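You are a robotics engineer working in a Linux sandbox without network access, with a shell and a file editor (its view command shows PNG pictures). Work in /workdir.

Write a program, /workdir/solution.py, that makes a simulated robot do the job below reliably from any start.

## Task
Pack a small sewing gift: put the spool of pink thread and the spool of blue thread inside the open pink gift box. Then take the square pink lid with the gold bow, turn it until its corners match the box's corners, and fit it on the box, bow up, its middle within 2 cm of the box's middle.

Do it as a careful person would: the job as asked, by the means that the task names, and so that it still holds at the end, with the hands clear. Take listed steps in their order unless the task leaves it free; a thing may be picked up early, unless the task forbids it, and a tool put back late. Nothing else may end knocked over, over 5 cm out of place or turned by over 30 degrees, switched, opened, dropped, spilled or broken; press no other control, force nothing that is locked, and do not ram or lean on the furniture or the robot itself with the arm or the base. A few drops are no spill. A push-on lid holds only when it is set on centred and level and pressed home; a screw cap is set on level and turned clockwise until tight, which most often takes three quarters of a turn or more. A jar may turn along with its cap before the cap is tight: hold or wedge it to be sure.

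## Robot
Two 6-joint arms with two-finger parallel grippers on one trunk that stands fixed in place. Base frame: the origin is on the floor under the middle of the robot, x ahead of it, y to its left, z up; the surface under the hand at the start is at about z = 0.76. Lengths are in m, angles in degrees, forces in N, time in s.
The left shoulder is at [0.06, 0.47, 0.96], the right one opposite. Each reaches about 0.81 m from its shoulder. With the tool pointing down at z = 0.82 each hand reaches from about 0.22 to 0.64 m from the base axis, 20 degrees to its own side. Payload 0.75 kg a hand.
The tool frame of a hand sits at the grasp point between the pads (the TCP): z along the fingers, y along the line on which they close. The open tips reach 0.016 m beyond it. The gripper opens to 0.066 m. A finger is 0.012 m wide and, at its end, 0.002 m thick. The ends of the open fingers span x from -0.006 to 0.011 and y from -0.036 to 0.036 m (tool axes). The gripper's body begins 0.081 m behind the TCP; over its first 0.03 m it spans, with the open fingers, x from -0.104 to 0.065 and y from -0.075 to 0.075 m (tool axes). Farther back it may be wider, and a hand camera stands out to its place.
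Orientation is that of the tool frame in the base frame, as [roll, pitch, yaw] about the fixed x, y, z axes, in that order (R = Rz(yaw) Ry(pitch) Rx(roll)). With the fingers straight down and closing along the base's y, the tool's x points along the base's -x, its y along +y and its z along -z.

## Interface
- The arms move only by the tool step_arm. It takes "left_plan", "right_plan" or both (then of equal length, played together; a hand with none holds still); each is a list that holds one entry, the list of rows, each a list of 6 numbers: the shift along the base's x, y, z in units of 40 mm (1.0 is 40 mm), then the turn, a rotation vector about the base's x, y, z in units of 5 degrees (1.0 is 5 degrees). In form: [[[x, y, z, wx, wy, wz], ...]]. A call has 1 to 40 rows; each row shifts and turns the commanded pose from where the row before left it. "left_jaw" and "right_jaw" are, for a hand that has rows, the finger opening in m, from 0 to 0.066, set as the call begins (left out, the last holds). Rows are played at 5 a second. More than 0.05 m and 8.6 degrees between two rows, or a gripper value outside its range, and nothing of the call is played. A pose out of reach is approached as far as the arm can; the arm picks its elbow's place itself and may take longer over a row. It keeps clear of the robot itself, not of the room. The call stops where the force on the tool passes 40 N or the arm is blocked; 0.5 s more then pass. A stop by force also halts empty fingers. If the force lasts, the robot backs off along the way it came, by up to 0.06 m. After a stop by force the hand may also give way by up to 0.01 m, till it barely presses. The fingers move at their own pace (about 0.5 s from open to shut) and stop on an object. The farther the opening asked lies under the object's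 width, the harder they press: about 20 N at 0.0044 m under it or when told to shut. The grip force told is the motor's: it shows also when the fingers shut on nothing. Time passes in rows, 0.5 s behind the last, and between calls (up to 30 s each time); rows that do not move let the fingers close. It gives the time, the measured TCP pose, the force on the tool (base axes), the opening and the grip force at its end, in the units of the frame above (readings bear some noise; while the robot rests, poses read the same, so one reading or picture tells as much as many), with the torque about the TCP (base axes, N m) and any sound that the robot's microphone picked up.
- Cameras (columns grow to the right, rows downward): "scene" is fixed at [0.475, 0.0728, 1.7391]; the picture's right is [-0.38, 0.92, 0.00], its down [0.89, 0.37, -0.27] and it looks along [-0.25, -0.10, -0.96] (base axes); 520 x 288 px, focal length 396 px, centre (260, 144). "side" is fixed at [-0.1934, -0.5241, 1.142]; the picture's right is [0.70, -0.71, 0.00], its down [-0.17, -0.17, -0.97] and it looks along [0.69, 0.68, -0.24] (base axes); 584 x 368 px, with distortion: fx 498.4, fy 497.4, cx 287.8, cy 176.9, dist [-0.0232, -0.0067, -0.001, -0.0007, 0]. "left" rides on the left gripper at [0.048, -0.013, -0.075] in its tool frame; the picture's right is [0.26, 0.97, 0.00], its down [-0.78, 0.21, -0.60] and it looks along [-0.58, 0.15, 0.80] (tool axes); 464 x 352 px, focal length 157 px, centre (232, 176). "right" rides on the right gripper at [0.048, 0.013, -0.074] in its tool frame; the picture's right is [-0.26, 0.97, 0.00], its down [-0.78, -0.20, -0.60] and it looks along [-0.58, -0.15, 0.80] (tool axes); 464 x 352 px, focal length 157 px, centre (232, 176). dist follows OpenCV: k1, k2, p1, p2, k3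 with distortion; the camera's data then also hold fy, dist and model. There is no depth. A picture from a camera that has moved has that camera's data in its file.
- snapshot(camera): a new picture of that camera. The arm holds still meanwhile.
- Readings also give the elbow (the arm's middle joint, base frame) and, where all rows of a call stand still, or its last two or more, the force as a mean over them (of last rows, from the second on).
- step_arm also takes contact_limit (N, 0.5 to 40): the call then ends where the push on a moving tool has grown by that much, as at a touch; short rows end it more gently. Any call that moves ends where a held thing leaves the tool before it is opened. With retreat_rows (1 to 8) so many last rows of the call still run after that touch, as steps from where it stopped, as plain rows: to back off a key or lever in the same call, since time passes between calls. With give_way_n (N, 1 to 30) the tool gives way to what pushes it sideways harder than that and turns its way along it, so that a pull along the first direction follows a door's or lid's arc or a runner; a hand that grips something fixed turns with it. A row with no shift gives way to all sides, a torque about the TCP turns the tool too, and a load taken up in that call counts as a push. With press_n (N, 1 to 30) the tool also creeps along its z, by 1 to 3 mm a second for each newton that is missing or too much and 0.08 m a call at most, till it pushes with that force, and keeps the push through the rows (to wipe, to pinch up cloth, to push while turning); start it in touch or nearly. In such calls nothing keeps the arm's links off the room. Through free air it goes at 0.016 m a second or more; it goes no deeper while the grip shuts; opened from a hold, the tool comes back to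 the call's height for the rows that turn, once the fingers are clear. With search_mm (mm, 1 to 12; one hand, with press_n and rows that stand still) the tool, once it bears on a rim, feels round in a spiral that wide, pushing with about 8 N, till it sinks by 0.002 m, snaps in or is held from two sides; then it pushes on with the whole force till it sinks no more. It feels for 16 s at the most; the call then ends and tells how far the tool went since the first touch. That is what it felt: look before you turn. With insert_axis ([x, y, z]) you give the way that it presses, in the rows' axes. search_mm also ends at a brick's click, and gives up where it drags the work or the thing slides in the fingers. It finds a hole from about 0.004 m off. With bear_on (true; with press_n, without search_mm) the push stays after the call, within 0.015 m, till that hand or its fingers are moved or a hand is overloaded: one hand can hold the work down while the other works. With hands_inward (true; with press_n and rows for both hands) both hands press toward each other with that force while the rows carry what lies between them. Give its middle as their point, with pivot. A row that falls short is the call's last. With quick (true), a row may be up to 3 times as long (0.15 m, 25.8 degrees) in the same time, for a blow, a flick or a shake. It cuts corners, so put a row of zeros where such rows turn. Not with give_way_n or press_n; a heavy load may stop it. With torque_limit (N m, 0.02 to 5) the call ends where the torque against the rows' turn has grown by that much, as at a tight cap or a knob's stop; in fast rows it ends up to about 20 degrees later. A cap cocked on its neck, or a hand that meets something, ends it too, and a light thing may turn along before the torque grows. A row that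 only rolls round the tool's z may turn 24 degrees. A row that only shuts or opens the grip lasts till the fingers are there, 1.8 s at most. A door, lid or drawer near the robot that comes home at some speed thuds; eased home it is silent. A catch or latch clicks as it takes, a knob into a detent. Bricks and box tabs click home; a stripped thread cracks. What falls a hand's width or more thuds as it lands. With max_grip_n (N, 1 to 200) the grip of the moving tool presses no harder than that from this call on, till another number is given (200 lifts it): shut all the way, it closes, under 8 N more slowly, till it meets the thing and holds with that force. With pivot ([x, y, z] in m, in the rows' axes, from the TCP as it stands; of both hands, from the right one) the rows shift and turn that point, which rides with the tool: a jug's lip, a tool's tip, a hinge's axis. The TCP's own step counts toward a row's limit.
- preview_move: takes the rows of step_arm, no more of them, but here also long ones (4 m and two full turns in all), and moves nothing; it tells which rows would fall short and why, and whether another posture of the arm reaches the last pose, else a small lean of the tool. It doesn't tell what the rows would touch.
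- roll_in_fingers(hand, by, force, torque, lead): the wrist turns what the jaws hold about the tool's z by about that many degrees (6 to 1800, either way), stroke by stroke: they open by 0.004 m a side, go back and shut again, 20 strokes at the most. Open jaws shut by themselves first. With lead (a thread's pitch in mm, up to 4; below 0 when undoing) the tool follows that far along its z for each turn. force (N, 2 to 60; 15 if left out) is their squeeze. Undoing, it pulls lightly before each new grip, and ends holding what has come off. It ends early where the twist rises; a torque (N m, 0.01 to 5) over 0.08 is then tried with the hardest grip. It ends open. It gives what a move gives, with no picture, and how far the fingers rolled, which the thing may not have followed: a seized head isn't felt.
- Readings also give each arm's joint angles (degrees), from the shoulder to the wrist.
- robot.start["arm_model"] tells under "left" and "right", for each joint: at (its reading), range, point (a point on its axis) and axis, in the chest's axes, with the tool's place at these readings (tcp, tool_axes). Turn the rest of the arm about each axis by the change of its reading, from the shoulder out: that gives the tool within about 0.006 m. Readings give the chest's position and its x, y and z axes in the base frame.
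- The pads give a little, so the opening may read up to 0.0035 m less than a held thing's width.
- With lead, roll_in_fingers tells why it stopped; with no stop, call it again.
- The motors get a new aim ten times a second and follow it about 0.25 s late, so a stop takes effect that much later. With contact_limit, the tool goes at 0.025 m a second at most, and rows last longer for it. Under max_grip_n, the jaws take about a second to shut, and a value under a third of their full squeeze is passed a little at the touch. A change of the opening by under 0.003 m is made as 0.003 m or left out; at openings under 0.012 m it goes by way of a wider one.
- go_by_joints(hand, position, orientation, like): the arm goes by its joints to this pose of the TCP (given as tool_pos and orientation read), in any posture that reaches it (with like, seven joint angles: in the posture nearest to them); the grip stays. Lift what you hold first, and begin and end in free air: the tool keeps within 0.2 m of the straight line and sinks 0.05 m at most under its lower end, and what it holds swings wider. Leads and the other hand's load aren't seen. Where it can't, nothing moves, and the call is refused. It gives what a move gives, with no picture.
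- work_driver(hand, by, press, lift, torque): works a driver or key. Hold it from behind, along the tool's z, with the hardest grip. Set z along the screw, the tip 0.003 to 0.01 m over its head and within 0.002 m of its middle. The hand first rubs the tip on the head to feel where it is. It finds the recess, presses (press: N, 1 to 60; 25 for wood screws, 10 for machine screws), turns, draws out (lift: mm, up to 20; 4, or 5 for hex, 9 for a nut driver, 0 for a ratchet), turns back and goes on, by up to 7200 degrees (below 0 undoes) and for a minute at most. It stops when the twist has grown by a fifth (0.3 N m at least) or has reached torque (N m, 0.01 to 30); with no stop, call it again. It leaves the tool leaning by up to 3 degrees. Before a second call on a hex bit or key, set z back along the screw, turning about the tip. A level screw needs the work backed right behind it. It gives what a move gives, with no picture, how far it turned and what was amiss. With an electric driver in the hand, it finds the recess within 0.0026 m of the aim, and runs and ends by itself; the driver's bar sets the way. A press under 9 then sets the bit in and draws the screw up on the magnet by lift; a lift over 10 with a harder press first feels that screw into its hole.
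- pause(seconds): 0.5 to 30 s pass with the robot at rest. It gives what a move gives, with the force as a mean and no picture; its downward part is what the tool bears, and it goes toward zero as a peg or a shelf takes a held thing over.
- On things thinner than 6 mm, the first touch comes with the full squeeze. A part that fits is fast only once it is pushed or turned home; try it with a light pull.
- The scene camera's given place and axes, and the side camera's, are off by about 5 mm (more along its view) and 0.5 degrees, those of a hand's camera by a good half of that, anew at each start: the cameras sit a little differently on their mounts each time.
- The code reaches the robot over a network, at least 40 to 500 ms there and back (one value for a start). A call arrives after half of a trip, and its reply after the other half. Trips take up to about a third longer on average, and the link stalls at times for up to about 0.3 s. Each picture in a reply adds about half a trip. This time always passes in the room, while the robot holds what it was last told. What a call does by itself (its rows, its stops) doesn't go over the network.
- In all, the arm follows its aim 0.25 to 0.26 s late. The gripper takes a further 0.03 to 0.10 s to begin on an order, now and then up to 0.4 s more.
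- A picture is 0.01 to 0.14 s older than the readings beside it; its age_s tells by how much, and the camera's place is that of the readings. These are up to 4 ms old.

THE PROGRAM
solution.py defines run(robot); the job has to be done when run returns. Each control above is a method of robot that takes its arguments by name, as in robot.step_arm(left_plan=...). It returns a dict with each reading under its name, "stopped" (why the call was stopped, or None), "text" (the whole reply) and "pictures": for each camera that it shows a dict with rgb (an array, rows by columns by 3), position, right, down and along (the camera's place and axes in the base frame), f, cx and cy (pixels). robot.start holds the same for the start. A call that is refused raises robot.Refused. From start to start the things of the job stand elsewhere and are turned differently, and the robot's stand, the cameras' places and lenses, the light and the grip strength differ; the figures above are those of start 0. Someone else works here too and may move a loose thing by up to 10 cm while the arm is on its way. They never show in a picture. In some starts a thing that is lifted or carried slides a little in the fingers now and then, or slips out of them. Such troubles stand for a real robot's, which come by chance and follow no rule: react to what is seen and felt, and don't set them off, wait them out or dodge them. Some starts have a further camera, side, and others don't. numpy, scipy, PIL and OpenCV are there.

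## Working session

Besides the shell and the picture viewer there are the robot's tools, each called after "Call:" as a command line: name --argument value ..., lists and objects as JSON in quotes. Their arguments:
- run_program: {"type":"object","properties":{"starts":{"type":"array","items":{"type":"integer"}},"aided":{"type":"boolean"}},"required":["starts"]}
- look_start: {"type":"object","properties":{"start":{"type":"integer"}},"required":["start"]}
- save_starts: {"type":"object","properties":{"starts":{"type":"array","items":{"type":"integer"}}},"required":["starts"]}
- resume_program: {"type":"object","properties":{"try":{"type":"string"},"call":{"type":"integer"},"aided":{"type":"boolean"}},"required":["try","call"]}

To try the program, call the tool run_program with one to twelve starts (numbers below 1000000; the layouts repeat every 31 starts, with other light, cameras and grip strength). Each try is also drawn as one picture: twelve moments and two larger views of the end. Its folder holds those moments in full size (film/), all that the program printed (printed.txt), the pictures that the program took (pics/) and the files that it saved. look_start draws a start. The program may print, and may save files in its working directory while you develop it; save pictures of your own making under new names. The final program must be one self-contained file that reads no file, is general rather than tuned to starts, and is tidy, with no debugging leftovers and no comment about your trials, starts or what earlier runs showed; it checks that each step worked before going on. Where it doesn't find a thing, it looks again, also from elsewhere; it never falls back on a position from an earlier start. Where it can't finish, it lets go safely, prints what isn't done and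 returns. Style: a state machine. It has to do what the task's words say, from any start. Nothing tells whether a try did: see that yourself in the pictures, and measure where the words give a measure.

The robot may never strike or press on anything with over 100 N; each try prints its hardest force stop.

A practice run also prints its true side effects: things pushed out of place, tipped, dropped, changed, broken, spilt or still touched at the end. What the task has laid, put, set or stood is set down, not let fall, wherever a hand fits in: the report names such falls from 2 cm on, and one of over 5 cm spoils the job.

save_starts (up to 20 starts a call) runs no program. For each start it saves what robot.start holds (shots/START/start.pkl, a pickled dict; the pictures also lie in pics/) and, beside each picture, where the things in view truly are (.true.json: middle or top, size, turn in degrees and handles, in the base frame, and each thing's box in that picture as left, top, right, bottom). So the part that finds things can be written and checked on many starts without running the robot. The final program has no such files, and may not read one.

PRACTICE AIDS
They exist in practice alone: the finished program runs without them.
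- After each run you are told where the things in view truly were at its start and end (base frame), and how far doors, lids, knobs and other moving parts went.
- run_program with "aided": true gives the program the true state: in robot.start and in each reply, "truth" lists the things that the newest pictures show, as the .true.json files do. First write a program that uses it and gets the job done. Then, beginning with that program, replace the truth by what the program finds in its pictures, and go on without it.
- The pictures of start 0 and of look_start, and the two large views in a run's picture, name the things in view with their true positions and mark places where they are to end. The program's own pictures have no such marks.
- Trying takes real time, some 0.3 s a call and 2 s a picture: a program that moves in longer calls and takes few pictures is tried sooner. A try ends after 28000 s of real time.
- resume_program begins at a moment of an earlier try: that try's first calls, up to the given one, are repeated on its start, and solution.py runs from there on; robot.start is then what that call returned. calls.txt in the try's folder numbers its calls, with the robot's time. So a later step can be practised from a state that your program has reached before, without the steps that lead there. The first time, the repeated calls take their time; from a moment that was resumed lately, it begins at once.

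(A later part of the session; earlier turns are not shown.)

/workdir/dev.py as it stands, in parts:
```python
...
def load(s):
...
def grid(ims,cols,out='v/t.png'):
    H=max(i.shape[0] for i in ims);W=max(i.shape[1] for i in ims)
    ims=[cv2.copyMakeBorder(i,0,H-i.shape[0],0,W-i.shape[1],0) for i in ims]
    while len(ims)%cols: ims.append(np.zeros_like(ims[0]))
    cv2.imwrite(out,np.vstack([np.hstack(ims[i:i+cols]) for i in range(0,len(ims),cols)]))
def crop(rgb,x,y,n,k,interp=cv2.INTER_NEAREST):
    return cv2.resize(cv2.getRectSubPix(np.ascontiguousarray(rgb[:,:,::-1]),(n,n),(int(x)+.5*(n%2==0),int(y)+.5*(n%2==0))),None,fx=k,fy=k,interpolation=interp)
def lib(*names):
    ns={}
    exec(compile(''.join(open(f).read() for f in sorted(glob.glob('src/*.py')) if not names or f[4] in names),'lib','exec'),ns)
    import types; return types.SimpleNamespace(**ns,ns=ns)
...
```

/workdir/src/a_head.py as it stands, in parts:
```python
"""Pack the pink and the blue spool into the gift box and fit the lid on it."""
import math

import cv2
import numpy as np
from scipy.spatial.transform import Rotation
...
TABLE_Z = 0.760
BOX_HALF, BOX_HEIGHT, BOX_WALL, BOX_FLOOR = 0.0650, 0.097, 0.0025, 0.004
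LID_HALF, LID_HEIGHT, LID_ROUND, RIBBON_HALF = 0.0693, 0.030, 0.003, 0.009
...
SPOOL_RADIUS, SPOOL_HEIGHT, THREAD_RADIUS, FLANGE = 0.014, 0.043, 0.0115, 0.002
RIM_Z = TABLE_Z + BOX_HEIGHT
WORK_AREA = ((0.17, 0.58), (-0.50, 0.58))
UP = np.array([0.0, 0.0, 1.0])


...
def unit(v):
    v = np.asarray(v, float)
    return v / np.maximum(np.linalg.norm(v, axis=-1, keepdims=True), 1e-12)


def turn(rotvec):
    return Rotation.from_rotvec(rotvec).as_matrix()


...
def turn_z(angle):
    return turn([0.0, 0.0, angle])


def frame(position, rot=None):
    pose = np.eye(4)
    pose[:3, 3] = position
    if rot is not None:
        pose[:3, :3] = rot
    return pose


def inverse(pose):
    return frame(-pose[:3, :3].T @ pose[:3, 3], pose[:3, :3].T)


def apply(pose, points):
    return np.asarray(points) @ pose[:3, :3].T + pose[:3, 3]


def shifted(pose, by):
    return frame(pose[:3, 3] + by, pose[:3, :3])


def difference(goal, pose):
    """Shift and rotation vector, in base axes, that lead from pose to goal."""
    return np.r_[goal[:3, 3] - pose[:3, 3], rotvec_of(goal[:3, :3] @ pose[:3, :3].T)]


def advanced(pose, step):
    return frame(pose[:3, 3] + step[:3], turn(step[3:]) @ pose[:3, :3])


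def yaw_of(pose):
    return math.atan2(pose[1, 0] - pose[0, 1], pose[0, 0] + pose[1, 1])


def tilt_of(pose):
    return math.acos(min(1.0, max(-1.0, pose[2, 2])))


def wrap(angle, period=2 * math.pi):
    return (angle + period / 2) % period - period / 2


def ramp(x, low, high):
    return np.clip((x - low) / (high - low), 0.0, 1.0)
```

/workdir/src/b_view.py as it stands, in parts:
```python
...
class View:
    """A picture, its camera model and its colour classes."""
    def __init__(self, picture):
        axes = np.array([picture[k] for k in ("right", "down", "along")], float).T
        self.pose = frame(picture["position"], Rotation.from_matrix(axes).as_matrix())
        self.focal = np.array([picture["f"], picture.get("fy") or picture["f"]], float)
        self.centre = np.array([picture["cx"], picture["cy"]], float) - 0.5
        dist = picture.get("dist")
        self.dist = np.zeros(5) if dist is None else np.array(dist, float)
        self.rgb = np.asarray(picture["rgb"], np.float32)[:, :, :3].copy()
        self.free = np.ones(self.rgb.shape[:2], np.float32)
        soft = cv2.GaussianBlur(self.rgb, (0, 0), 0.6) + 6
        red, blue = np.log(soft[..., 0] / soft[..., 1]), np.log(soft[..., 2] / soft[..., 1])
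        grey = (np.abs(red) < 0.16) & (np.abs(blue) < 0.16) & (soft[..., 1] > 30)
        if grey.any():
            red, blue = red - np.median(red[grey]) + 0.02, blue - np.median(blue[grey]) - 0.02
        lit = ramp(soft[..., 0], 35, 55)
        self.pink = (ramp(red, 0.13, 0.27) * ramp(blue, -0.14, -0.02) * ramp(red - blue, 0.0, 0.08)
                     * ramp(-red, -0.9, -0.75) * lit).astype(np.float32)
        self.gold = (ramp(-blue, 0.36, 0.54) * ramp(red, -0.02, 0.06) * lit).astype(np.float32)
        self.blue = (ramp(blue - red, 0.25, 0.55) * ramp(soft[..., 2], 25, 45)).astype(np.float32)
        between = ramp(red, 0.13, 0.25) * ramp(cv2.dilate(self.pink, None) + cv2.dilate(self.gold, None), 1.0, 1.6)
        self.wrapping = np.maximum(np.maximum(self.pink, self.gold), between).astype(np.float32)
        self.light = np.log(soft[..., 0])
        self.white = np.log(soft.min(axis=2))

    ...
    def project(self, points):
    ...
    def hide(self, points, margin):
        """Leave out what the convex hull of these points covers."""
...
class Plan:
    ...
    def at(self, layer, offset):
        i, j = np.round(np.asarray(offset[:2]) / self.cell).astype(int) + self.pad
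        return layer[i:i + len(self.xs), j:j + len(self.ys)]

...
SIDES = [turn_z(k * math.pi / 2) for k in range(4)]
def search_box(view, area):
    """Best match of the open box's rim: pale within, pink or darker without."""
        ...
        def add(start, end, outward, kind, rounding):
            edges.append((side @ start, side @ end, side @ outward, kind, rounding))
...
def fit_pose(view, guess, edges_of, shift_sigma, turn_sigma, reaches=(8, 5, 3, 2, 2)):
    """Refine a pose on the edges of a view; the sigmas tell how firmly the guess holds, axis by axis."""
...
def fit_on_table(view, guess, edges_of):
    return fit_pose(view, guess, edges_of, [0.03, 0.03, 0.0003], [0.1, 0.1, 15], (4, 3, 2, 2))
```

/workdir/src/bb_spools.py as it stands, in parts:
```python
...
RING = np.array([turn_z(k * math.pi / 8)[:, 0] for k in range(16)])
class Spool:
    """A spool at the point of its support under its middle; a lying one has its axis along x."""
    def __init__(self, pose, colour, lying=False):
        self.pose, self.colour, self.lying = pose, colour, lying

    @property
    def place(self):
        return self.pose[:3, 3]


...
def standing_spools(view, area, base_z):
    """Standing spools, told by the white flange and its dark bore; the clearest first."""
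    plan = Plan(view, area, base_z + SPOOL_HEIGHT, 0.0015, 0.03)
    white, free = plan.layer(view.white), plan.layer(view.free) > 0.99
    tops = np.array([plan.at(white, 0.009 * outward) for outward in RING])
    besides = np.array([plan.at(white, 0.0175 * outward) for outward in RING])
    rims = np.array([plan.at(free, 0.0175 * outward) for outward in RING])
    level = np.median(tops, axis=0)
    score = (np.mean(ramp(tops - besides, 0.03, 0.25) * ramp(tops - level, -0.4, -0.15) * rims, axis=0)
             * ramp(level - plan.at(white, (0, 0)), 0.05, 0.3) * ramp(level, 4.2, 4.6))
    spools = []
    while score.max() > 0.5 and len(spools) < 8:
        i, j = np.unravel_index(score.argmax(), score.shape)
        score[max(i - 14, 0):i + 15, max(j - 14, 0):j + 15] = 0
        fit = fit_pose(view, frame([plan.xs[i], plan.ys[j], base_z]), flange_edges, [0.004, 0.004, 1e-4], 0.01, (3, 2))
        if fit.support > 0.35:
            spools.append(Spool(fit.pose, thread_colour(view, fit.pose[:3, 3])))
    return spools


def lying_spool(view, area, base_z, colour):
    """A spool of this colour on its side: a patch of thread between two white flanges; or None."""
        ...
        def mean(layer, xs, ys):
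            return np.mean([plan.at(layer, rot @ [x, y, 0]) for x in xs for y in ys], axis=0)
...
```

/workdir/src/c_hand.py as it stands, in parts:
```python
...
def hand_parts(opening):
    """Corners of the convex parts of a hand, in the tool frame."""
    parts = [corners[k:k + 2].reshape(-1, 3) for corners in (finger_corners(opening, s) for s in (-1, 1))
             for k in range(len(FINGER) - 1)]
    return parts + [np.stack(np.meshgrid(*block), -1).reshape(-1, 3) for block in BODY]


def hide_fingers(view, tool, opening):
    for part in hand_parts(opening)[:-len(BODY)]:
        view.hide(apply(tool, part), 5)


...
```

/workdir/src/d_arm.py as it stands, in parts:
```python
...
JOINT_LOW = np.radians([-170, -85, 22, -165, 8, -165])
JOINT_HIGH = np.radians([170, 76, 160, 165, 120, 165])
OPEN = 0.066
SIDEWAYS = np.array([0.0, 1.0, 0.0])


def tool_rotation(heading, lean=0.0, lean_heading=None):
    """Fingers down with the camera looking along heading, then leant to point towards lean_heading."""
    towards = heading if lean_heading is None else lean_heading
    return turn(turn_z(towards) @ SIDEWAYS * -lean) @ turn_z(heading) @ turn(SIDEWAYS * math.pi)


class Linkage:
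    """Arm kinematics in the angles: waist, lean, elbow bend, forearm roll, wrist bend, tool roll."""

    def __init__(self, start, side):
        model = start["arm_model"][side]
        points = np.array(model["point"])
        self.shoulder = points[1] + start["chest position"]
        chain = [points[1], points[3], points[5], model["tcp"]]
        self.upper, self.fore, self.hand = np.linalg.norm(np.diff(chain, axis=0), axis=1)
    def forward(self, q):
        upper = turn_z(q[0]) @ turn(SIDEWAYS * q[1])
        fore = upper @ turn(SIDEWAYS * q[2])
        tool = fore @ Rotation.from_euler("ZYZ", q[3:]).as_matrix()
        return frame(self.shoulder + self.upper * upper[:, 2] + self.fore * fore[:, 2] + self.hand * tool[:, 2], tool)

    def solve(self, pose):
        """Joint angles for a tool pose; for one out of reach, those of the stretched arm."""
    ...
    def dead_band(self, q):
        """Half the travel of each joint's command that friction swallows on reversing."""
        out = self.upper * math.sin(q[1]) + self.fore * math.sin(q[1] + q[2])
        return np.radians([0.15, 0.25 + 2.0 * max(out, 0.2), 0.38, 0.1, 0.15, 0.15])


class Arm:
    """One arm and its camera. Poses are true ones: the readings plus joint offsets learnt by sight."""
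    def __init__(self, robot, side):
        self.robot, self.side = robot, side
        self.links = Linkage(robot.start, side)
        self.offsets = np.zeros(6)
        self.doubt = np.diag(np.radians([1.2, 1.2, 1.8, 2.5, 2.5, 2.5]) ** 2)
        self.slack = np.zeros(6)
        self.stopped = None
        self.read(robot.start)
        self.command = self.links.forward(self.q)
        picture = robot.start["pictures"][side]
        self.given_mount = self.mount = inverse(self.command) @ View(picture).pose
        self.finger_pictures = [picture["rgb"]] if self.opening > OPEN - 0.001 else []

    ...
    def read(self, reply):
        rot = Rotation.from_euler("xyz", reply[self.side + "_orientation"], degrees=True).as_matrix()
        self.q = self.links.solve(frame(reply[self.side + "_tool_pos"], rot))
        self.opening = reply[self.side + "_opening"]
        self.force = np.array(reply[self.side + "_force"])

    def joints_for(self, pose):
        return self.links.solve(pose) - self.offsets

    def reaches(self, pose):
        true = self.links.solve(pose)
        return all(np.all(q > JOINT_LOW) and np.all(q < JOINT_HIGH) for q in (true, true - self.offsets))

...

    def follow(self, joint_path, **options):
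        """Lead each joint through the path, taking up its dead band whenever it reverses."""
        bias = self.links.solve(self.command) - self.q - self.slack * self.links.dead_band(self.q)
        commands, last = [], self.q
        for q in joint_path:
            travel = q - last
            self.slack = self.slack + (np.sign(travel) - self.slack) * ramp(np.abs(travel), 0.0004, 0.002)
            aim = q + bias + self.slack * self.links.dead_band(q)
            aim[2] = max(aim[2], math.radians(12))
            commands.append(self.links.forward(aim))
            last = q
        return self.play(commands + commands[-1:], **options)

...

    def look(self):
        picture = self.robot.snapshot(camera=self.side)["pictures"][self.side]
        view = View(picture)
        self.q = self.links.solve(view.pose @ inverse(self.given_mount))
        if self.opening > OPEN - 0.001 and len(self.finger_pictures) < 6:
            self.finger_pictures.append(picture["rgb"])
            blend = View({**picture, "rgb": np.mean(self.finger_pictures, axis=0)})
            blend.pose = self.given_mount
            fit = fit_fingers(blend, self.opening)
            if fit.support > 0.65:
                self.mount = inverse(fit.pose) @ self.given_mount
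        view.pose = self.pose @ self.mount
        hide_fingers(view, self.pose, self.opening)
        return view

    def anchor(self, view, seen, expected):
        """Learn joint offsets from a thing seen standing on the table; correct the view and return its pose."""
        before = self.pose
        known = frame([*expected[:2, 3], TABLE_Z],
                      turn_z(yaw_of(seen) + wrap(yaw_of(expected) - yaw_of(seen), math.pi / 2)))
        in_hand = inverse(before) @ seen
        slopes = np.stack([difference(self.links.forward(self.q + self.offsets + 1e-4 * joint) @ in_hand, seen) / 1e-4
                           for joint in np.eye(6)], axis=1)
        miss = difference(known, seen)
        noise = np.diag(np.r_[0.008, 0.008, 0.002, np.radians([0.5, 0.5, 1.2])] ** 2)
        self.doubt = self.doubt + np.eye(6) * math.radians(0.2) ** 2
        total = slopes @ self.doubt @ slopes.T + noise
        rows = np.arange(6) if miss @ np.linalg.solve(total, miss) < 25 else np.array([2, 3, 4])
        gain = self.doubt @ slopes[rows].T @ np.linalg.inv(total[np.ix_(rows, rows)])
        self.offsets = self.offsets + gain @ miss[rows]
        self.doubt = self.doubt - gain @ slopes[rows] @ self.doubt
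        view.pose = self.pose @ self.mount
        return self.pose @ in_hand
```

```bash
cd /workdir && python3 - <<'E'
import re
s=open('src/bb_spools.py').read()
old=s[s.index("    level = np.median(tops"):s.index("    spools = []")]
new='''    dimmest, level = np.percentile(tops, (10, 50), axis=0)
    score = (np.mean(ramp(tops - besides, 0.03, 0.25) * rims, axis=0) * ramp(dimmest - level, -0.3, -0.12)
             * ramp(dimmest - plan.at(white, (0, 0)), 0.03, 0.2) * ramp(level, 4.3, 4.7))
'''
s=s.replace(old,new)
open('src/bb_spools.py','w').write(s)
E
cat > t4.py <<'E'
from dev import *
import time
S=lib('a','b','c'); ims=[]
for s in range(40):
    d,T=load(s); tr=np.array([t['centre'][:2] for t in T['spools']]); out=f'{s:2d}'
    for cam in('scene','right'):
        v=S.View(d['pictures'][cam]); t0=time.time()
        if cam=='right':
            A=S.frame(d['right_tool_pos'],S.Rotation.from_euler('xyz',d['right_orientation'],degrees=True).as_matrix()); S.hide_fingers(v,A,.066)
        sp=S.standing_spools(v,S.WORK_AREA,S.TABLE_Z)
        out+=f' | {cam} '; got=set()
        for p in sp:
            e=np.linalg.norm(tr-p.place[:2],axis=1); out+=f'{e.argmin()}:{e.min()*1000:.0f}{(p.colour or "-")[0]} '
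            if e.argmin() in got or e.min()>.04: ims.append(crop(v.rgb.astype('u1'),*v.project(p.place+[0,0,.043]),40,4))
            got.add(e.argmin())
            v.hide(p.place+np.vstack([S.RING*.014,S.RING*.014+[0,0,.043]]),1)
        for c in('pink','blue'):
            l=S.lying_spool(v,S.WORK_AREA,S.TABLE_Z,c)
            if l: out+='LYING'+c; ims.append(255-crop(255-v.rgb.astype('u1'),*v.project(l.place+[0,0,.017]),40,4)); ims[-1][:4]=(0,0,255)
    print(out)
grid(ims,10)
E
python3 t4.py
```

```text
 0 | scene 0:5- 2:3g 1:4- LYINGblue | right 0:10p 1:11b 
 1 | scene 1:6- 0:6p 2:7g LYINGblue | right 1:7b 0:7p 2:8g LYINGblue
 2 | scene 1:9b 2:10g 0:7p  | right 1:6- 2:9g 0:8p 
 3 | scene 1:6- 0:7p 2:7g LYINGblue | right 1:22- 0:21p 2:25g 
 4 | scene 1:8- 0:9p LYINGblue | right 2:13g 1:15b LYINGblue
 5 | scene 1:13- 0:12p LYINGblue | right 1:26- 2:32g 0:34p LYINGblue
 6 | scene 1:5- 2:5- 0:5p  | right 2:6- 0:0p LYINGblue
 7 | scene 2:9- 1:9- 0:10- LYINGblue | right 2:17g 1:13- 0:18p 
 8 | scene 1:6-  | right 1:18- 2:20g 0:25p 
 9 | scene 2:7- 1:6- 0:5-  | right 2:17g 1:10b 0:8p 
10 | scene 1:4- 2:5- 0:5p  | right 2:14- 0:14- LYINGblue
11 | scene 2:6- 1:7- 0:7p LYINGblue | right 2:1- 1:7- 0:3p LYINGblue
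12 | scene 1:11b 0:11p 2:11g LYINGblue | right 1:13b 0:10- 2:14g 
13 | scene 1:14b 2:15g 0:13p  | right 1:14- 2:15g 0:19p LYINGblue
14 | scene 1:8- 0:8- 2:8- 1:565- LYINGblue | right 2:14g 1:10- 0:14p LYINGblue
15 | scene 1:12- 0:12p LYINGblue | right 1:19- 2:18- 0:19- LYINGblue
16 | scene 1:6- 2:7g 0:7p LYINGblue | right 1:12b 2:13g 0:14p LYINGblue
17 | scene LYINGblue | right 2:9g 1:11- 0:13p LYINGpink
18 | scene 1:5- 2:5- 0:5- LYINGblue | right 1:7b 2:8g 0:14p LYINGblue
19 | scene 1:12- 0:12- LYINGblue | right 2:37g 0:35p 1:36b 
20 | scene 1:6- 2:5- LYINGblue | right 1:10- 2:11g LYINGblue
21 | scene 1:13- 2:13- 0:13-  | right 1:12b 0:12p 2:13g 
22 | scene 1:8- 0:10p LYINGblue | right 2:15g 0:10p 
23 | scene 0:0p 2:1g 1:1b  | right 0:15p 2:20g 1:17b LYINGblue
24 | scene 1:8- 2:7- 0:8p  | right 2:4g 0:5p LYINGpinkLYINGblue
25 | scene 0:11p 1:12- 1:8- LYINGblue | right 2:12g 1:17- 0:20p 
26 | scene 1:12b 0:12p LYINGblue | right 1:25- 0:25- 2:29g 
27 | scene 1:17- 0:16p  | right 1:13- 0:12- 2:20g 
28 | scene 1:12- 0:9- LYINGblue | right 1:7b 2:7g 0:7p LYINGblue
29 | scene 2:5g 1:6- 0:6p LYINGblue | right 2:7g 1:5b 0:8p LYINGblue
30 | scene 1:9b 2:11g 0:10p  | right 1:26- 0:23p 
31 | scene 2:11- 1:10-  | right 0:9p 1:12b 
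32 | scene 1:9b 0:8p LYINGblue | right 1:16b 0:13p 2:20g 
33 | scene 1:2- 2:2g 0:2p LYINGblue | right 1:4- 2:6g 0:6p 
34 | scene 1:4- 0:6p 2:7g  | right 0:22- 2:23- LYINGblue
35 | scene 2:2- 1:1- 0:0- LYINGblue | right 2:11g 1:11b LYINGblue
36 | scene 1:9b 2:9g 0:10p LYINGblue | right 1:16- 2:20g 0:24p LYINGblue
37 | scene 1:4- LYINGblue | right 1:7b 2:7g 0:9p LYINGblue
38 | scene 2:6- 1:6- 0:6- LYINGblue | right 2:18g 1:13- 0:18p 
39 | scene 1:10- 2:10- 0:10p LYINGblue | right 2:15- 0:17- LYINGblue
```

View /workdir/v/t.png

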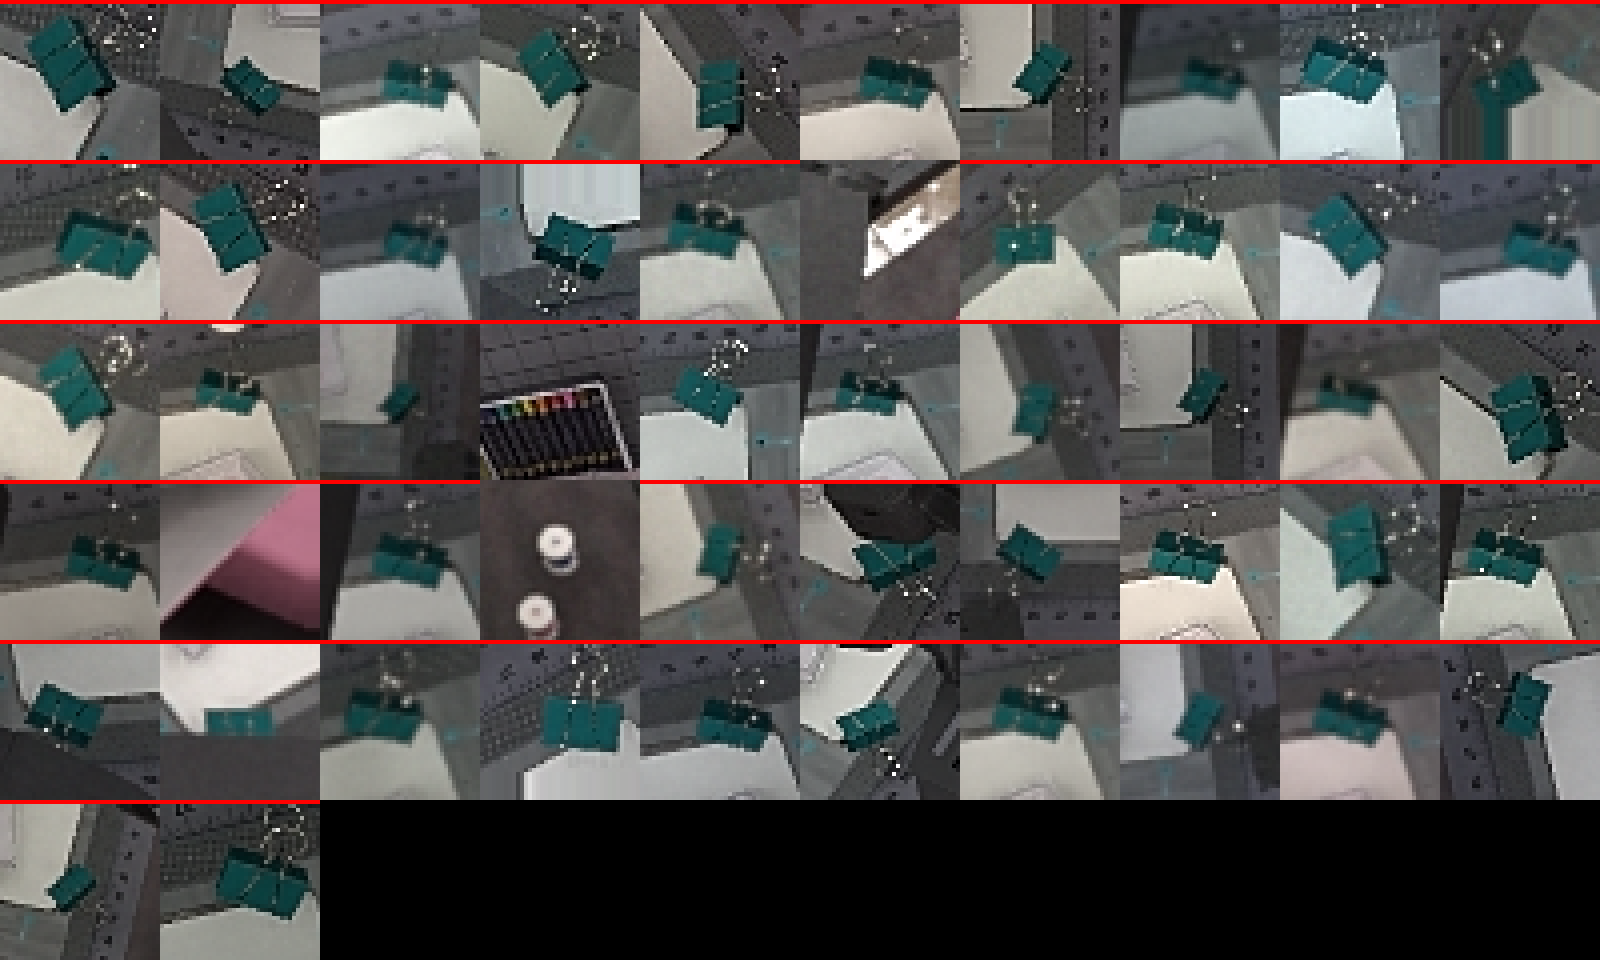

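```bash
cd /workdir && sed -i 's/self.blue = (ramp(blue - red, 0.25, 0.55) \* ramp(soft\[..., 2\], 25, 45))/self.blue = (ramp(blue - red, 0.25, 0.55) * ramp(blue, 0.12, 0.25) * ramp(soft[..., 2], 25, 45))/' src/b_view.py && grep -n "self.blue" src/b_view.py && python3 - <<'E'
from dev import *
S=lib('a','b'); ims=[]
for s,cam in((0,'scene'),(0,'right'),(0,'side'),(12,'scene'),(12,'right'),(12,'side')):
    d,T=load(s); v=S.View(d['pictures'][cam]); im=np.ascontiguousarray((255*(v.rgb/255)**.6).astype('u1')[:,:,::-1])
    for (x,z),c in(((.15,.76),(0,255,0)),((.15,.83),(0,255,255)),((.19,.83),(0,0,255)),((.19,.76),(255,0,0))):
        for p in v.project(np.array([[x,y,z] for y in np.arange(-.5,.5,.02)])): cv2.circle(im,tuple(p.round().astype(int)),1,c,-1)
    ims.append(im)
grid(ims,3)
E
```

```text
25:        self.blue = (ramp(blue - red, 0.25, 0.55) * ramp(blue, 0.12, 0.25) * ramp(soft[..., 2], 25, 45)).astype(np.float32)
```

View /workdir/v/t.png

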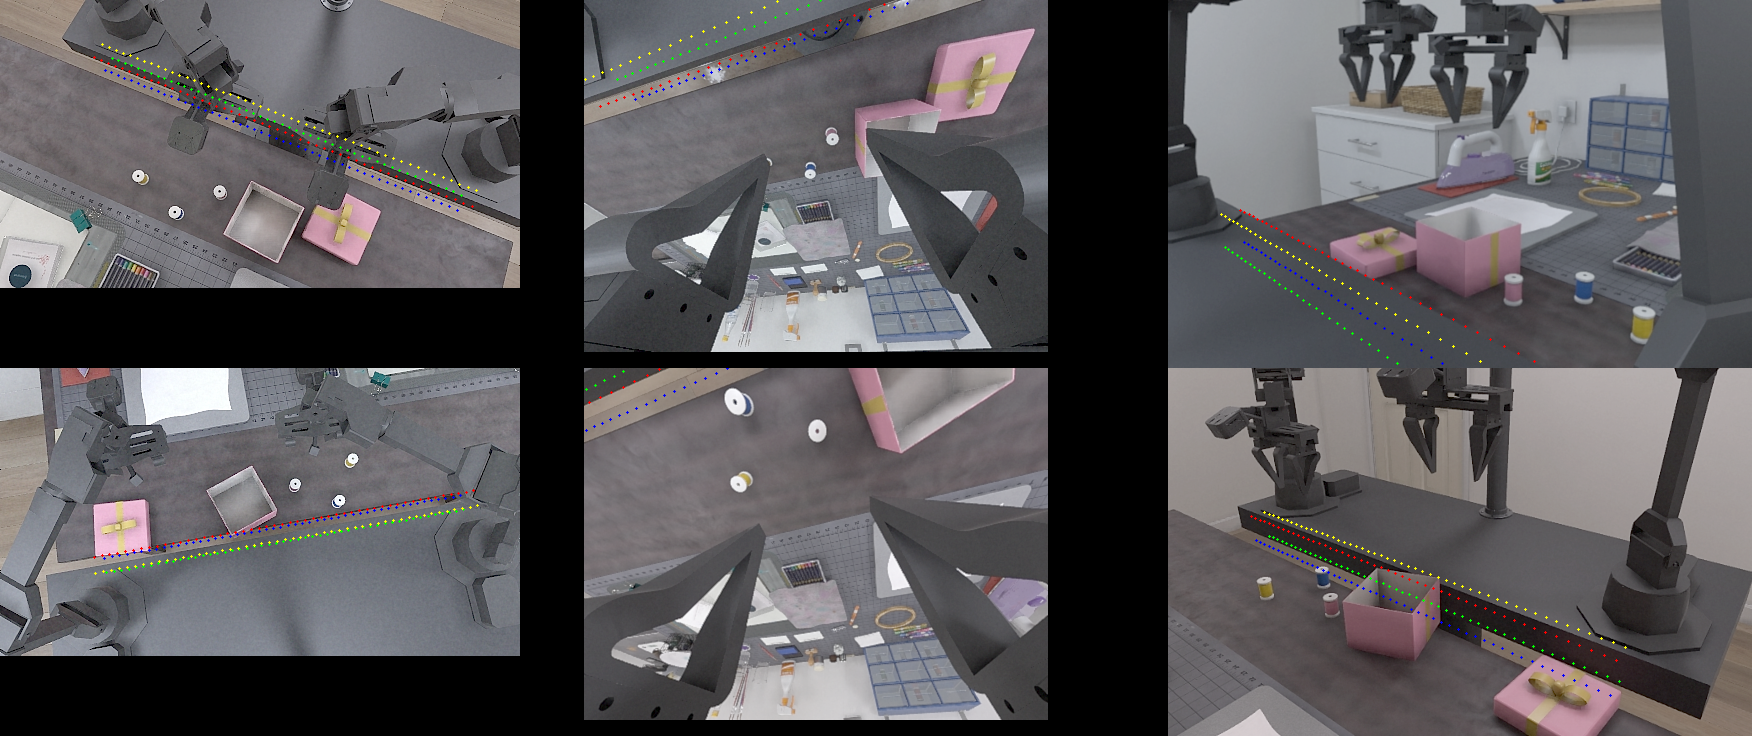

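```bash
cd /workdir && python3 - <<'E'
s=open('src/a_head.py').read()
s=s.replace("WORK_AREA = ((0.17, 0.58), (-0.50, 0.58))\n","WORK_AREA = ((0.17, 0.58), (-0.50, 0.58))\nSTAND_X, STAND_Z = 0.165, 0.83\n")
s=s.replace("import math\n","import math\nfrom collections import Counter\nfrom itertools import product\n")
s+='''

def around(place, reach):
    return [(c - reach, c + reach) for c in place[:2]]


def apart(a, b):
    return math.hypot(a[0] - b[0], a[1] - b[1])


def block_corners(half, height):
    return np.array(list(product((-half, half), (-half, half), (0.0, height))))
'''
open('src/a_head.py','w').write(s)

s=open('src/c_hand.py').read()
s=s.replace('''def hide_fingers(''','''def hand_cloud(opening):
    """Points about 6 mm apart that fill a hand, in the tool frame."""
    points = []
    for part in hand_parts(opening):
        block = part.reshape(2, 2, 2, 3)
        for axis in range(3):
            first, last = np.take(block, 0, axis), np.take(block, -1, axis)
            block = np.linspace(first, last, 2 + int(np.linalg.norm(last - first, axis=-1).max() / 0.006), axis=axis)
        points.append(block.reshape(-1, 3))
    return np.vstack(points)


def clearance(points, box, spools):
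    """Least distance of the points from the box's walls, the spools and the robot's stand."""
    def gap(beside, top):
        return np.hypot(beside.clip(0), (points[:, 2] - top).clip(0)).min()

    from_middle = np.abs(apply(inverse(box), points)[:, :2]).max(axis=1)
    gaps = [gap(np.abs(from_middle - BOX_HALF + BOX_WALL / 2) - BOX_WALL / 2, RIM_Z),
            gap(points[:, 0] - STAND_X, STAND_Z)]
    for spool in spools:
        gaps.append(gap(np.linalg.norm(points[:, :2] - spool.place[:2], axis=1) - spool.spread,
                        spool.place[2] + spool.height))
    return min(gaps)


def hide_fingers(''')
open('src/c_hand.py','w').write(s)

s=open('src/bb_spools.py').read()
s=s.replace('''        self.pose, self.colour, self.lying = pose, colour, lying

    @property
    def place(self):
        return self.pose[:3, 3]
''','''        self.pose, self.place, self.colour, self.lying = pose, pose[:3, 3], colour, lying
        self.spread, self.height = (0.024, 2 * SPOOL_RADIUS) if lying else (SPOOL_RADIUS, SPOOL_HEIGHT)
        self.outline = np.vstack([RING * self.spread, RING * self.spread + UP * self.height])
''')
s+='''

def spools_in(view, area, base_z):
    """The standing spools in an area, and the wanted ones that lie there."""
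    spools = standing_spools(view, area, base_z)
    for spool in spools:
        view.hide(apply(spool.pose, spool.outline), 1)
    missing = [colour for colour in WANTED if all(spool.colour != colour for spool in spools)]
    return spools + list(filter(None, (lying_spool(view, area, base_z, colour) for colour in missing)))
'''
s=s.replace("RING = ",'WANTED = ("pink", "blue")\nRING = ',1)
open('src/bb_spools.py','w').write(s)

s=open('src/d_arm.py').read()
s=s.replace('''OPEN = 0.066
''','''OPEN, EMPTY = 0.066, 0.007
TRAVEL_Z = 0.94
''')
s=s[:s.index("def tool_rotation")]+'''class Stopped(Exception):
    """A move ended early: the arm met something or the held thing left the fingers."""


def tool_rotation(heading, lean=0.0):
    """Fingers down with the camera looking along heading, then leant to point that way."""
    return turn_z(heading) @ turn(SIDEWAYS * (math.pi - lean))


def heading_of(tool):
    return math.atan2(-tool[0, 1], tool[1, 1])


def aimed_at(target, heading, lean, distance):
    """Tool pose that has the target in the open part of the hand's picture, this far beyond the TCP."""
    return frame(target, tool_rotation(heading, lean)) @ frame([-0.02, 0, -distance])


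'''+s[s.index("class Linkage"):]
a=s.index("    def reaches(self, pose):"); b=s.index("    def follow(")
s=s[:a]+'''    def bearing(self, place):
        return math.atan2(place[1] - self.links.shoulder[1], place[0] - self.links.shoulder[0])

    def strain(self, pose):
        """Cost of a pose: it grows as the arm stretches or the wrist twists, and is infinite out of range."""
        q = self.joints_for(pose)
        if any(np.any(angles < JOINT_LOW) or np.any(angles > JOINT_HIGH) for angles in (q, q + self.offsets)):
            return math.inf
        bend, roll = np.degrees(q[[2, 5]])
        return (max(52 - bend, 0) / 14) ** 2 + (roll / 130) ** 4

    def eased(self, pose):
        """The pose, leant outwards as far as the arm needs to hold it with a bent elbow."""
        outwards = turn_z(self.bearing(pose[:3, 3])) @ SIDEWAYS * -math.radians(2)
        for _ in range(25):
            if self.links.solve(pose)[2] > math.radians(30):
                break
            pose = advanced(pose, np.r_[0, 0, 0, outwards])
        return pose

    def raised(self, pose, z=TRAVEL_Z):
        return self.eased(shifted(pose, UP * max(0.0, z - pose[2, 3])))

    def play(self, commands, jaw=None):
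        """Send commanded poses as rows."""
        rows, last = [], self.command
        for pose in commands:
            step = difference(pose, last)
            parts = max(1, math.ceil(max(np.linalg.norm(step[:3]) / 0.045, np.linalg.norm(step[3:]) / 0.14)))
            rows += [[float(v) for v in np.r_[step[:3] / 0.04, np.degrees(step[3:]) / 5] / parts]] * parts
            last = pose
        options = {} if jaw is None else {self.side + "_jaw": float(jaw)}
        for first in range(0, len(rows), 40):
            reply = self.robot.step_arm(**{self.side + "_plan": [rows[first:first + 40]]}, **options)
            self.read(reply)
            if reply["stopped"]:
                self.command, self.slack = self.links.forward(self.q), np.zeros(6)
                raise Stopped(reply["stopped"])
        self.command = last

'''+s[b:]
a=s.index("    def follow("); b=s.index("    def look(")
s=s[:a]+'''    def follow(self, joint_path, jaw=None):
        """Lead each joint through the path, taking up its dead band whenever it reverses."""
        bias = self.links.solve(self.command) - self.q - self.slack * self.links.dead_band(self.q)
        commands, last = [], self.q
        for q in joint_path:
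            travel = q - last
            self.slack = self.slack + (np.sign(travel) - self.slack) * ramp(np.abs(travel), 0.0004, 0.002)
            aim = q + bias + self.slack * self.links.dead_band(q)
            aim[2] = max(aim[2], math.radians(12))
            commands.append(self.links.forward(aim))
            last = q
        self.play(commands + commands[-1:], jaw)

    def move(self, *goals, speed=0.18, jaw=None):
        """Go through the goals in straight lines."""
        path, last = [], self.pose
        for goal in goals:
            step = difference(goal, last)
            rows = max(1, math.ceil(5 * max(np.linalg.norm(step[:3]), 0.28 * np.linalg.norm(step[3:])) / speed))
            path += [self.joints_for(advanced(last, step * k / rows)) for k in range(1, rows + 1)]
            last = goal
        self.follow(path, jaw)

    def travel(self, goal, speed=0.18, jaw=None):
        """Rise above the things, cross over with the wrist turning within its range, and come down to the goal."""
        start, end = self.raised(self.pose), self.raised(goal)
        before, after = (self.bearing(pose[:3, 3]) + wrap(heading_of(pose) - self.bearing(pose[:3, 3]))
                         for pose in (start, end))
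        rest = difference(end, frame(start[:3, 3], turn_z(after - before) @ start[:3, :3]))
        between = [self.eased(advanced(frame(start[:3, 3], turn_z((after - before) * share) @ start[:3, :3]),
                                       rest * share)) for share in (0.25, 0.5, 0.75)]
        self.move(start, *between, end, goal, speed=speed, jaw=jaw)

    def settle(self, goal, across=0.0015, height=0.003):
        """Correct what friction and sag have left between the pose and the goal."""
        for _ in range(5):
            miss = difference(goal, self.pose)
            if np.linalg.norm(miss[:2]) < across and abs(miss[2]) < height and np.linalg.norm(miss[3:]) < 8 * across:
                break
            self.follow([self.joints_for(goal)])

    def grip(self, opening):
        self.play([self.command] * 5, opening)

'''+s[b:]
s=s.replace("        self.stopped = None\n","").replace('''        self.force = np.array(reply[self.side + "_force"])\n''',"")
s=s.replace('''        rows = np.arange(6) if miss @ np.linalg.solve(total, miss) < 25 else np.array([2, 3, 4])
        gain = self.doubt @ slopes[rows].T @ np.linalg.inv(total[np.ix_(rows, rows)])
        self.offsets = self.offsets + gain @ miss[rows]
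        self.doubt = self.doubt - gain @ slopes[rows] @ self.doubt
''','''        for rows in ([0, 1, 2, 3, 4, 5], [2, 3, 4]):
            weights = np.linalg.inv(total[np.ix_(rows, rows)])
            if miss[rows] @ weights @ miss[rows] < 25:
                gain = self.doubt @ slopes[rows].T @ weights
                self.offsets = self.offsets + gain @ miss[rows]
                self.doubt = self.doubt - gain @ slopes[rows] @ self.doubt
                break
''')
open('src/d_arm.py','w').write(s)
E
cat > src/e_plan.py <<'E'


# ---------------------------------------------------------------- choosing poses

PADS = np.array([0.003, 0.0, 0.006])
SLOT = 0.021


def cheapest(arm, options, opening, box, spools):
    """Of (cost, tool pose) options, the best one that the arm reaches with room for the hand, with its cost."""
    cloud, best = hand_cloud(opening), (math.inf, None)
    for cost, pose in sorted(((cost + arm.strain(pose), pose) for cost, pose in options), key=lambda o: o[0]):
        if cost >= best[0]:
            break
        room = clearance(apply(pose, cloud), box, spools)
        cost += (max(0.016 - room, 0) / 0.007) ** 2
        if room > 0.003 and cost < best[0]:
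            best = cost, pose
    return best


def plan_pick(arm, spool, box, others):
    """Cost, tool pose and opening for taking a spool."""
    if spool.lying:
        ways = [([yaw_of(spool.pose) + k * math.pi / 2 for k in turns], opening)
                for turns, opening in (((0, 2), 0.05), ((1, 3), OPEN))]
    else:
        ways = [(arm.bearing(spool.place) + np.radians(np.arange(-120, 121, 15)), 0.05)]
    middle = spool.place + UP * (0.015 if spool.lying else 0.031)
    plans = []
    for headings, opening in ways:
        options = [((lean / 12) ** 2, frame(middle, tool_rotation(heading, math.radians(lean))) @ frame(-PADS))
                   for heading in headings for lean in range(-32, 33, 8)]
        plans.append((*cheapest(arm, options, opening, box, others), opening))
    return min(plans, key=lambda plan: plan[0])


def put_down(held, spot, heading, lean):
    """Cost and tool pose that set a held spool on a spot."""
    rot = tool_rotation(heading, math.radians(lean))
    tilt = tilt_of(rot @ held.pose[:3, :3])
    foot = spot + UP * (held.spread * math.sin(tilt) - 0.001)
    return (math.degrees(tilt) / 11) ** 2, frame(foot, rot) @ frame(-held.place)


def plan_packing(arm, held, opening, box, packed):
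    """Cost and tool pose for setting a held spool into the box, leaving room for another."""
    options = []
    for k, along, aside, drop in product(range(4), (-SLOT, SLOT, -0.028, 0.028), (0, -0.009, 0.009), (0, 0.007, 0.014)):
        spot = apply(box, SIDES[k] @ [along, aside, BOX_FLOOR + drop])
        if all(apart(spot, other.place) > held.spread + other.spread + 0.003 for other in packed):
            for lean in (0, 5, 10, 15, 20):
                cost, pose = put_down(held, spot, yaw_of(box) + k * math.pi / 2, lean)
                options.append((cost + drop / 0.004, pose))
    return cheapest(arm, options, opening, box, packed)


def plan_handover(arm, other, held, opening, box, spools):
    """Cost and tool pose for standing a held spool on a free spot that the other arm reaches too."""
    options = []
    for x, y in product(np.arange(0.24, 0.45, 0.02), np.arange(-0.2, 0.21, 0.02)):
        spot = np.array([x, y, TABLE_Z])
        beside_box = np.abs(apply(inverse(box), spot)[:2]).max() > BOX_HALF + 0.045
        if beside_box and all(apart(spot, spool.place) > 0.06 for spool in spools):
            taking = other.strain(frame(spot + UP * 0.04, tool_rotation(other.bearing(spot), math.radians(5))))
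            for aside, lean in product((0, -0.7, 0.7), (0, 8, 16)):
                cost, pose = put_down(held, spot, arm.bearing(spot) + aside, lean)
                options.append((cost + taking, pose))
    return cheapest(arm, options, opening, box, spools)


def rim_frames(box):
    """The four poses in which the lid stands square on the level of the rim."""
    return [box @ frame(UP * BOX_HEIGHT, side) for side in SIDES]


def seating_strain(arm, rim, grasp):
    return arm.strain(shifted(rim @ grasp, UP * 0.02))


def plan_lid_grasp(arm, lid, box):
    """Tool pose in the lid's frame that pinches the bow's knot and can also be reached over the box."""
    best = math.inf, None
    for heading, lean in product((0, math.pi), np.radians(np.arange(0, 46, 5))):
        grasp = (frame(UP * (LID_HEIGHT + 0.014 * math.cos(lean) + 0.009 * math.sin(lean)), tool_rotation(heading, lean))
                 @ frame(-PADS))
        cost = (arm.strain(lid @ grasp) + min(seating_strain(arm, rim, grasp) for rim in rim_frames(box))
                + (lean / 0.5) ** 2)
        if cost < best[0]:
            best = cost, grasp
    return best[1]


def hooked(rim, corner, tilt, outward, height):
    """Lid pose dipping towards a corner, which lies outward of its place and at this height over the rim."""
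    dip = turn(unit(np.cross(UP, corner)) * math.radians(tilt))
    return rim @ frame(corner * (LID_HALF + outward) + UP * height, dip) @ frame(-corner * LID_HALF)
E
cat > src/f_job.py <<'E'


# ---------------------------------------------------------------- the job

PARKS = ((0.26, 0.52, 1.05), (0.12, 0.70, 1.10))
LOOKOUTS = ((0.35, -0.2), (0.42, 0.0), (0.27, -0.05), (0.3, -0.38), (0.48, -0.25), (0.35, 0.2), (0.35, 0.42))
WIDE_REACHES = (14, 10, 6, 4, 3, 2, 2)
HANDOVER_COST = 2.0
# The lid's way onto the box as (tilt, outward, height) of its low corner.
HOVER, DIPPED = (10, 0.007, 0.010), (10, 0.007, -0.009)
DRAWN_IN, LEVELLED, HOME = ((10, -0.003, -0.010), (5, -0.005, -0.014)), (1, -0.006, -0.016), (0, -0.006, -0.030)


def on_table(pose):
    return frame([*pose[:2, 3], TABLE_Z], turn_z(yaw_of(pose)))


class Job:
    """The state machine: each state is a method that returns the next one."""

    def __init__(self, robot):
        self.robot = robot
        self.left, self.right = Arm(robot, "left"), Arm(robot, "right")
        self.arm = self.right
        self.overview = self.box = self.lid = self.spool = None
        self.held_spool = self.held_lid = None
        self.packed, self.loose = [], []
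        self.visits = Counter()
        self.closed = False

    def run(self):
        state = self.survey
        while state:
            self.visits[state.__name__] += 1
            if self.visits[state.__name__] > (24 if state in (self.survey, self.inspect_box) else 10):
                if state == self.give_up:
                    return
                state = self.give_up
                continue
            try:
                state = state()
            except (Stopped, self.robot.Refused) as reason:
                print("A move was cut short:", reason)
                state = self.give_up if state == self.give_up else self.recover

    # ------------------------------------------------------------ helpers

    def other(self, arm):
        return self.left if arm is self.right else self.right

    def park(self, arm, place=PARKS[0]):
        goal = frame(np.multiply(place, [1, 1 if arm is self.left else -1, 1]))
        goal[:3, :3] = tool_rotation(arm.bearing(goal[:3, 3]))
        if apart(goal[:3, 3], arm.pose[:3, 3]) > 0.05:
            arm.travel(goal, speed=0.3)

    def use(self, arm):
        """Give the middle of the table to this arm."""
        self.park(self.other(arm))
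        self.arm = arm
        return arm

    def missing(self):
        return [colour for colour in WANTED if all(spool.colour != colour for spool in self.packed)]

    def look_at(self, arm, target, lean, distance, aside=0.0):
        """A picture of a place, taken from the arm's side of it or turned aside from there."""
        poses = [arm.raised(aimed_at(target, arm.bearing(target) + aside * share, math.radians(lean + more), distance),
                            0.92) for share in (1, 0.5, 0) for more in (0, -10, -20, 10)]
        pose = next((pose for pose in poses if arm.strain(pose) < math.inf), None)
        if pose is not None:
            arm.travel(pose)
        return self.look(arm)

    def look(self, arm):
        view = arm.look()
        if self.held_spool and arm is self.arm:
            view.hide(apply(arm.pose @ self.held_spool.pose, self.held_spool.outline), 6)
        return view

    def sight_box(self, arm, view, expected):
        """The box's pose in a hand's picture, or None; the sight also calibrates the arm."""
        guesses = (expected, search_box(view, around(expected[:3, 3], 0.13))[1])
        fit = max((fit_pose(view, guess, box_edges, 0.03, (6, 6, 10), WIDE_REACHES) for guess in guesses),
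                  key=lambda fit: fit.count)
        return arm.anchor(view, fit.pose, expected) if fit.support > 0.62 and fit.count > 45 else None

    def sight_spools(self, view, target, reach):
        view.hide(apply(self.box, block_corners(BOX_HALF, BOX_HEIGHT)), 2)
        return spools_in(view, around(target, reach), TABLE_Z)

    # ------------------------------------------------------------ states: the spools

    def survey(self):
        """Clear the view and find the box from above, or else with the hands' cameras."""
        for place in PARKS:
            for arm in (self.arm, self.other(self.arm)):
                self.park(arm, place)
            self.overview = View(self.robot.snapshot(camera="scene")["pictures"]["scene"])
            score, guess = search_box(self.overview, WORK_AREA)
            if score > 0.55:
                self.box = fit_on_table(self.overview, guess, box_edges).pose
                return self.inspect_box
        for x, y in LOOKOUTS:
            arm = self.arm if self.held_spool else self.use(self.left if y > 0.1 else self.right)
            view = self.look_at(arm, np.array([x, y, TABLE_Z]), 10, 0.26)
            box = self.sight_box(arm, view, search_box(view, WORK_AREA)[1])
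            if box is not None:
                self.box = on_table(box)
                return self.inspect_box
        return self.survey

    def inspect_box(self):
        """Measure where the box is and see which spools are in it."""
        arm = self.use(self.arm)
        expected = len(self.packed) + (self.spool is None and self.visits["pack_spool"] > 0)
        for aside in (0.0, 1.0, -1.0):
            view = self.look_at(arm, self.box[:3, 3] + UP * 0.05, 12, 0.17, aside)
            box = self.sight_box(arm, view, self.box)
            if box is None:
                continue
            moved = apart(box[:3, 3], self.box[:3, 3]) > 0.025
            self.box = on_table(box)
            self.packed = spools_in(view, around(box[:3, 3], BOX_HALF), TABLE_Z + BOX_FLOOR)
            if not moved and all(spool.colour for spool in self.packed) and len(self.packed) >= expected:
                break
        if box is None:
            return self.survey
        if self.held_spool:
            return self.pack_spool
        return self.find_spool if self.missing() else self.find_lid

    def find_spool(self):
        """Look at the spools from the side until the thread of a missing one shows."""
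        colour = self.missing()[0]
        seen = [spool for spool in self.loose + self.sight_spools(self.overview, (0.375, 0.04), 0.0)
                + spools_in(self.overview, WORK_AREA, TABLE_Z) if spool.colour in (colour, None)]
        seen.sort(key=lambda spool: spool.colour is None)
        targets = [(spool.place, 0.0) for spool in seen[:4]]
        targets += [(np.array([x, y, TABLE_Z]), aside) for aside in (0.0, 1.0) for x, y in LOOKOUTS]
        for target, aside in targets:
            arm = self.use(self.left if target[1] > 0.1 else self.right)
            self.loose = self.sight_spools(self.look_at(arm, target, 20, 0.19, aside), target, 0.2)
            for self.spool in self.loose:
                if self.spool.colour == colour:
                    return self.pick_spool
        return self.survey

    def pick_spool(self):
        """Take the spool with the arm that suits best, after a close look."""
        def plan(arm):
            return plan_pick(arm, self.spool, self.box, [spool for spool in self.loose if spool is not self.spool])

        def total(arm):
            cost, grasp, _ = plan(arm)
            if grasp is None:
                return cost
            held = Spool(inverse(grasp) @ self.spool.pose, self.spool.colour, self.spool.lying)
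            return cost + self.packing_cost(arm, held)[0]

        arm = self.use(min((self.right, self.left), key=total))
        if arm.anchors == 0:
            self.sight_box(arm, self.look_at(arm, self.box[:3, 3] + UP * 0.05, 12, 0.17), self.box)
        for rise in (0.11, 0.045, 0.045, 0.045):
            _, grasp, opening = plan(arm)
            if grasp is None:
                return self.survey
            hover = arm.eased(shifted(grasp, UP * rise))
            if rise > 0.1 or apart(hover[:3, 3], arm.pose[:3, 3]) > 0.02:
                arm.travel(hover, jaw=OPEN if rise > 0.1 else opening)
            else:
                arm.move(hover, speed=0.1, jaw=opening)
            near = self.sight_spools(self.look(arm), self.spool.place, 0.13)
            same = [spool for spool in near if spool.colour == self.spool.colour
                    or (spool.colour is None and apart(spool.place, self.spool.place) < 0.012)]
            if not same:
                self.loose.remove(self.spool)
                return self.survey
            found = min(same, key=lambda spool: apart(spool.place, self.spool.place))
            found.colour, shift = self.spool.colour, apart(found.place, self.spool.place)
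            self.loose = near + [spool for spool in self.loose if spool is not self.spool
                                 and all(apart(spool.place, fresh.place) > 0.025 for fresh in near)]
            self.spool = found
            if rise < 0.1 and shift < 0.006:
                break
        grasp = min((frame(found.place, grasp[:3, :3]) @ frame(inverse(grasp)[:3, :3] @ (grasp[:3, 3] - before))
                     for before in [hover_place]), key=lambda pose: 0)
E
echo
```

```text
(no output)
```

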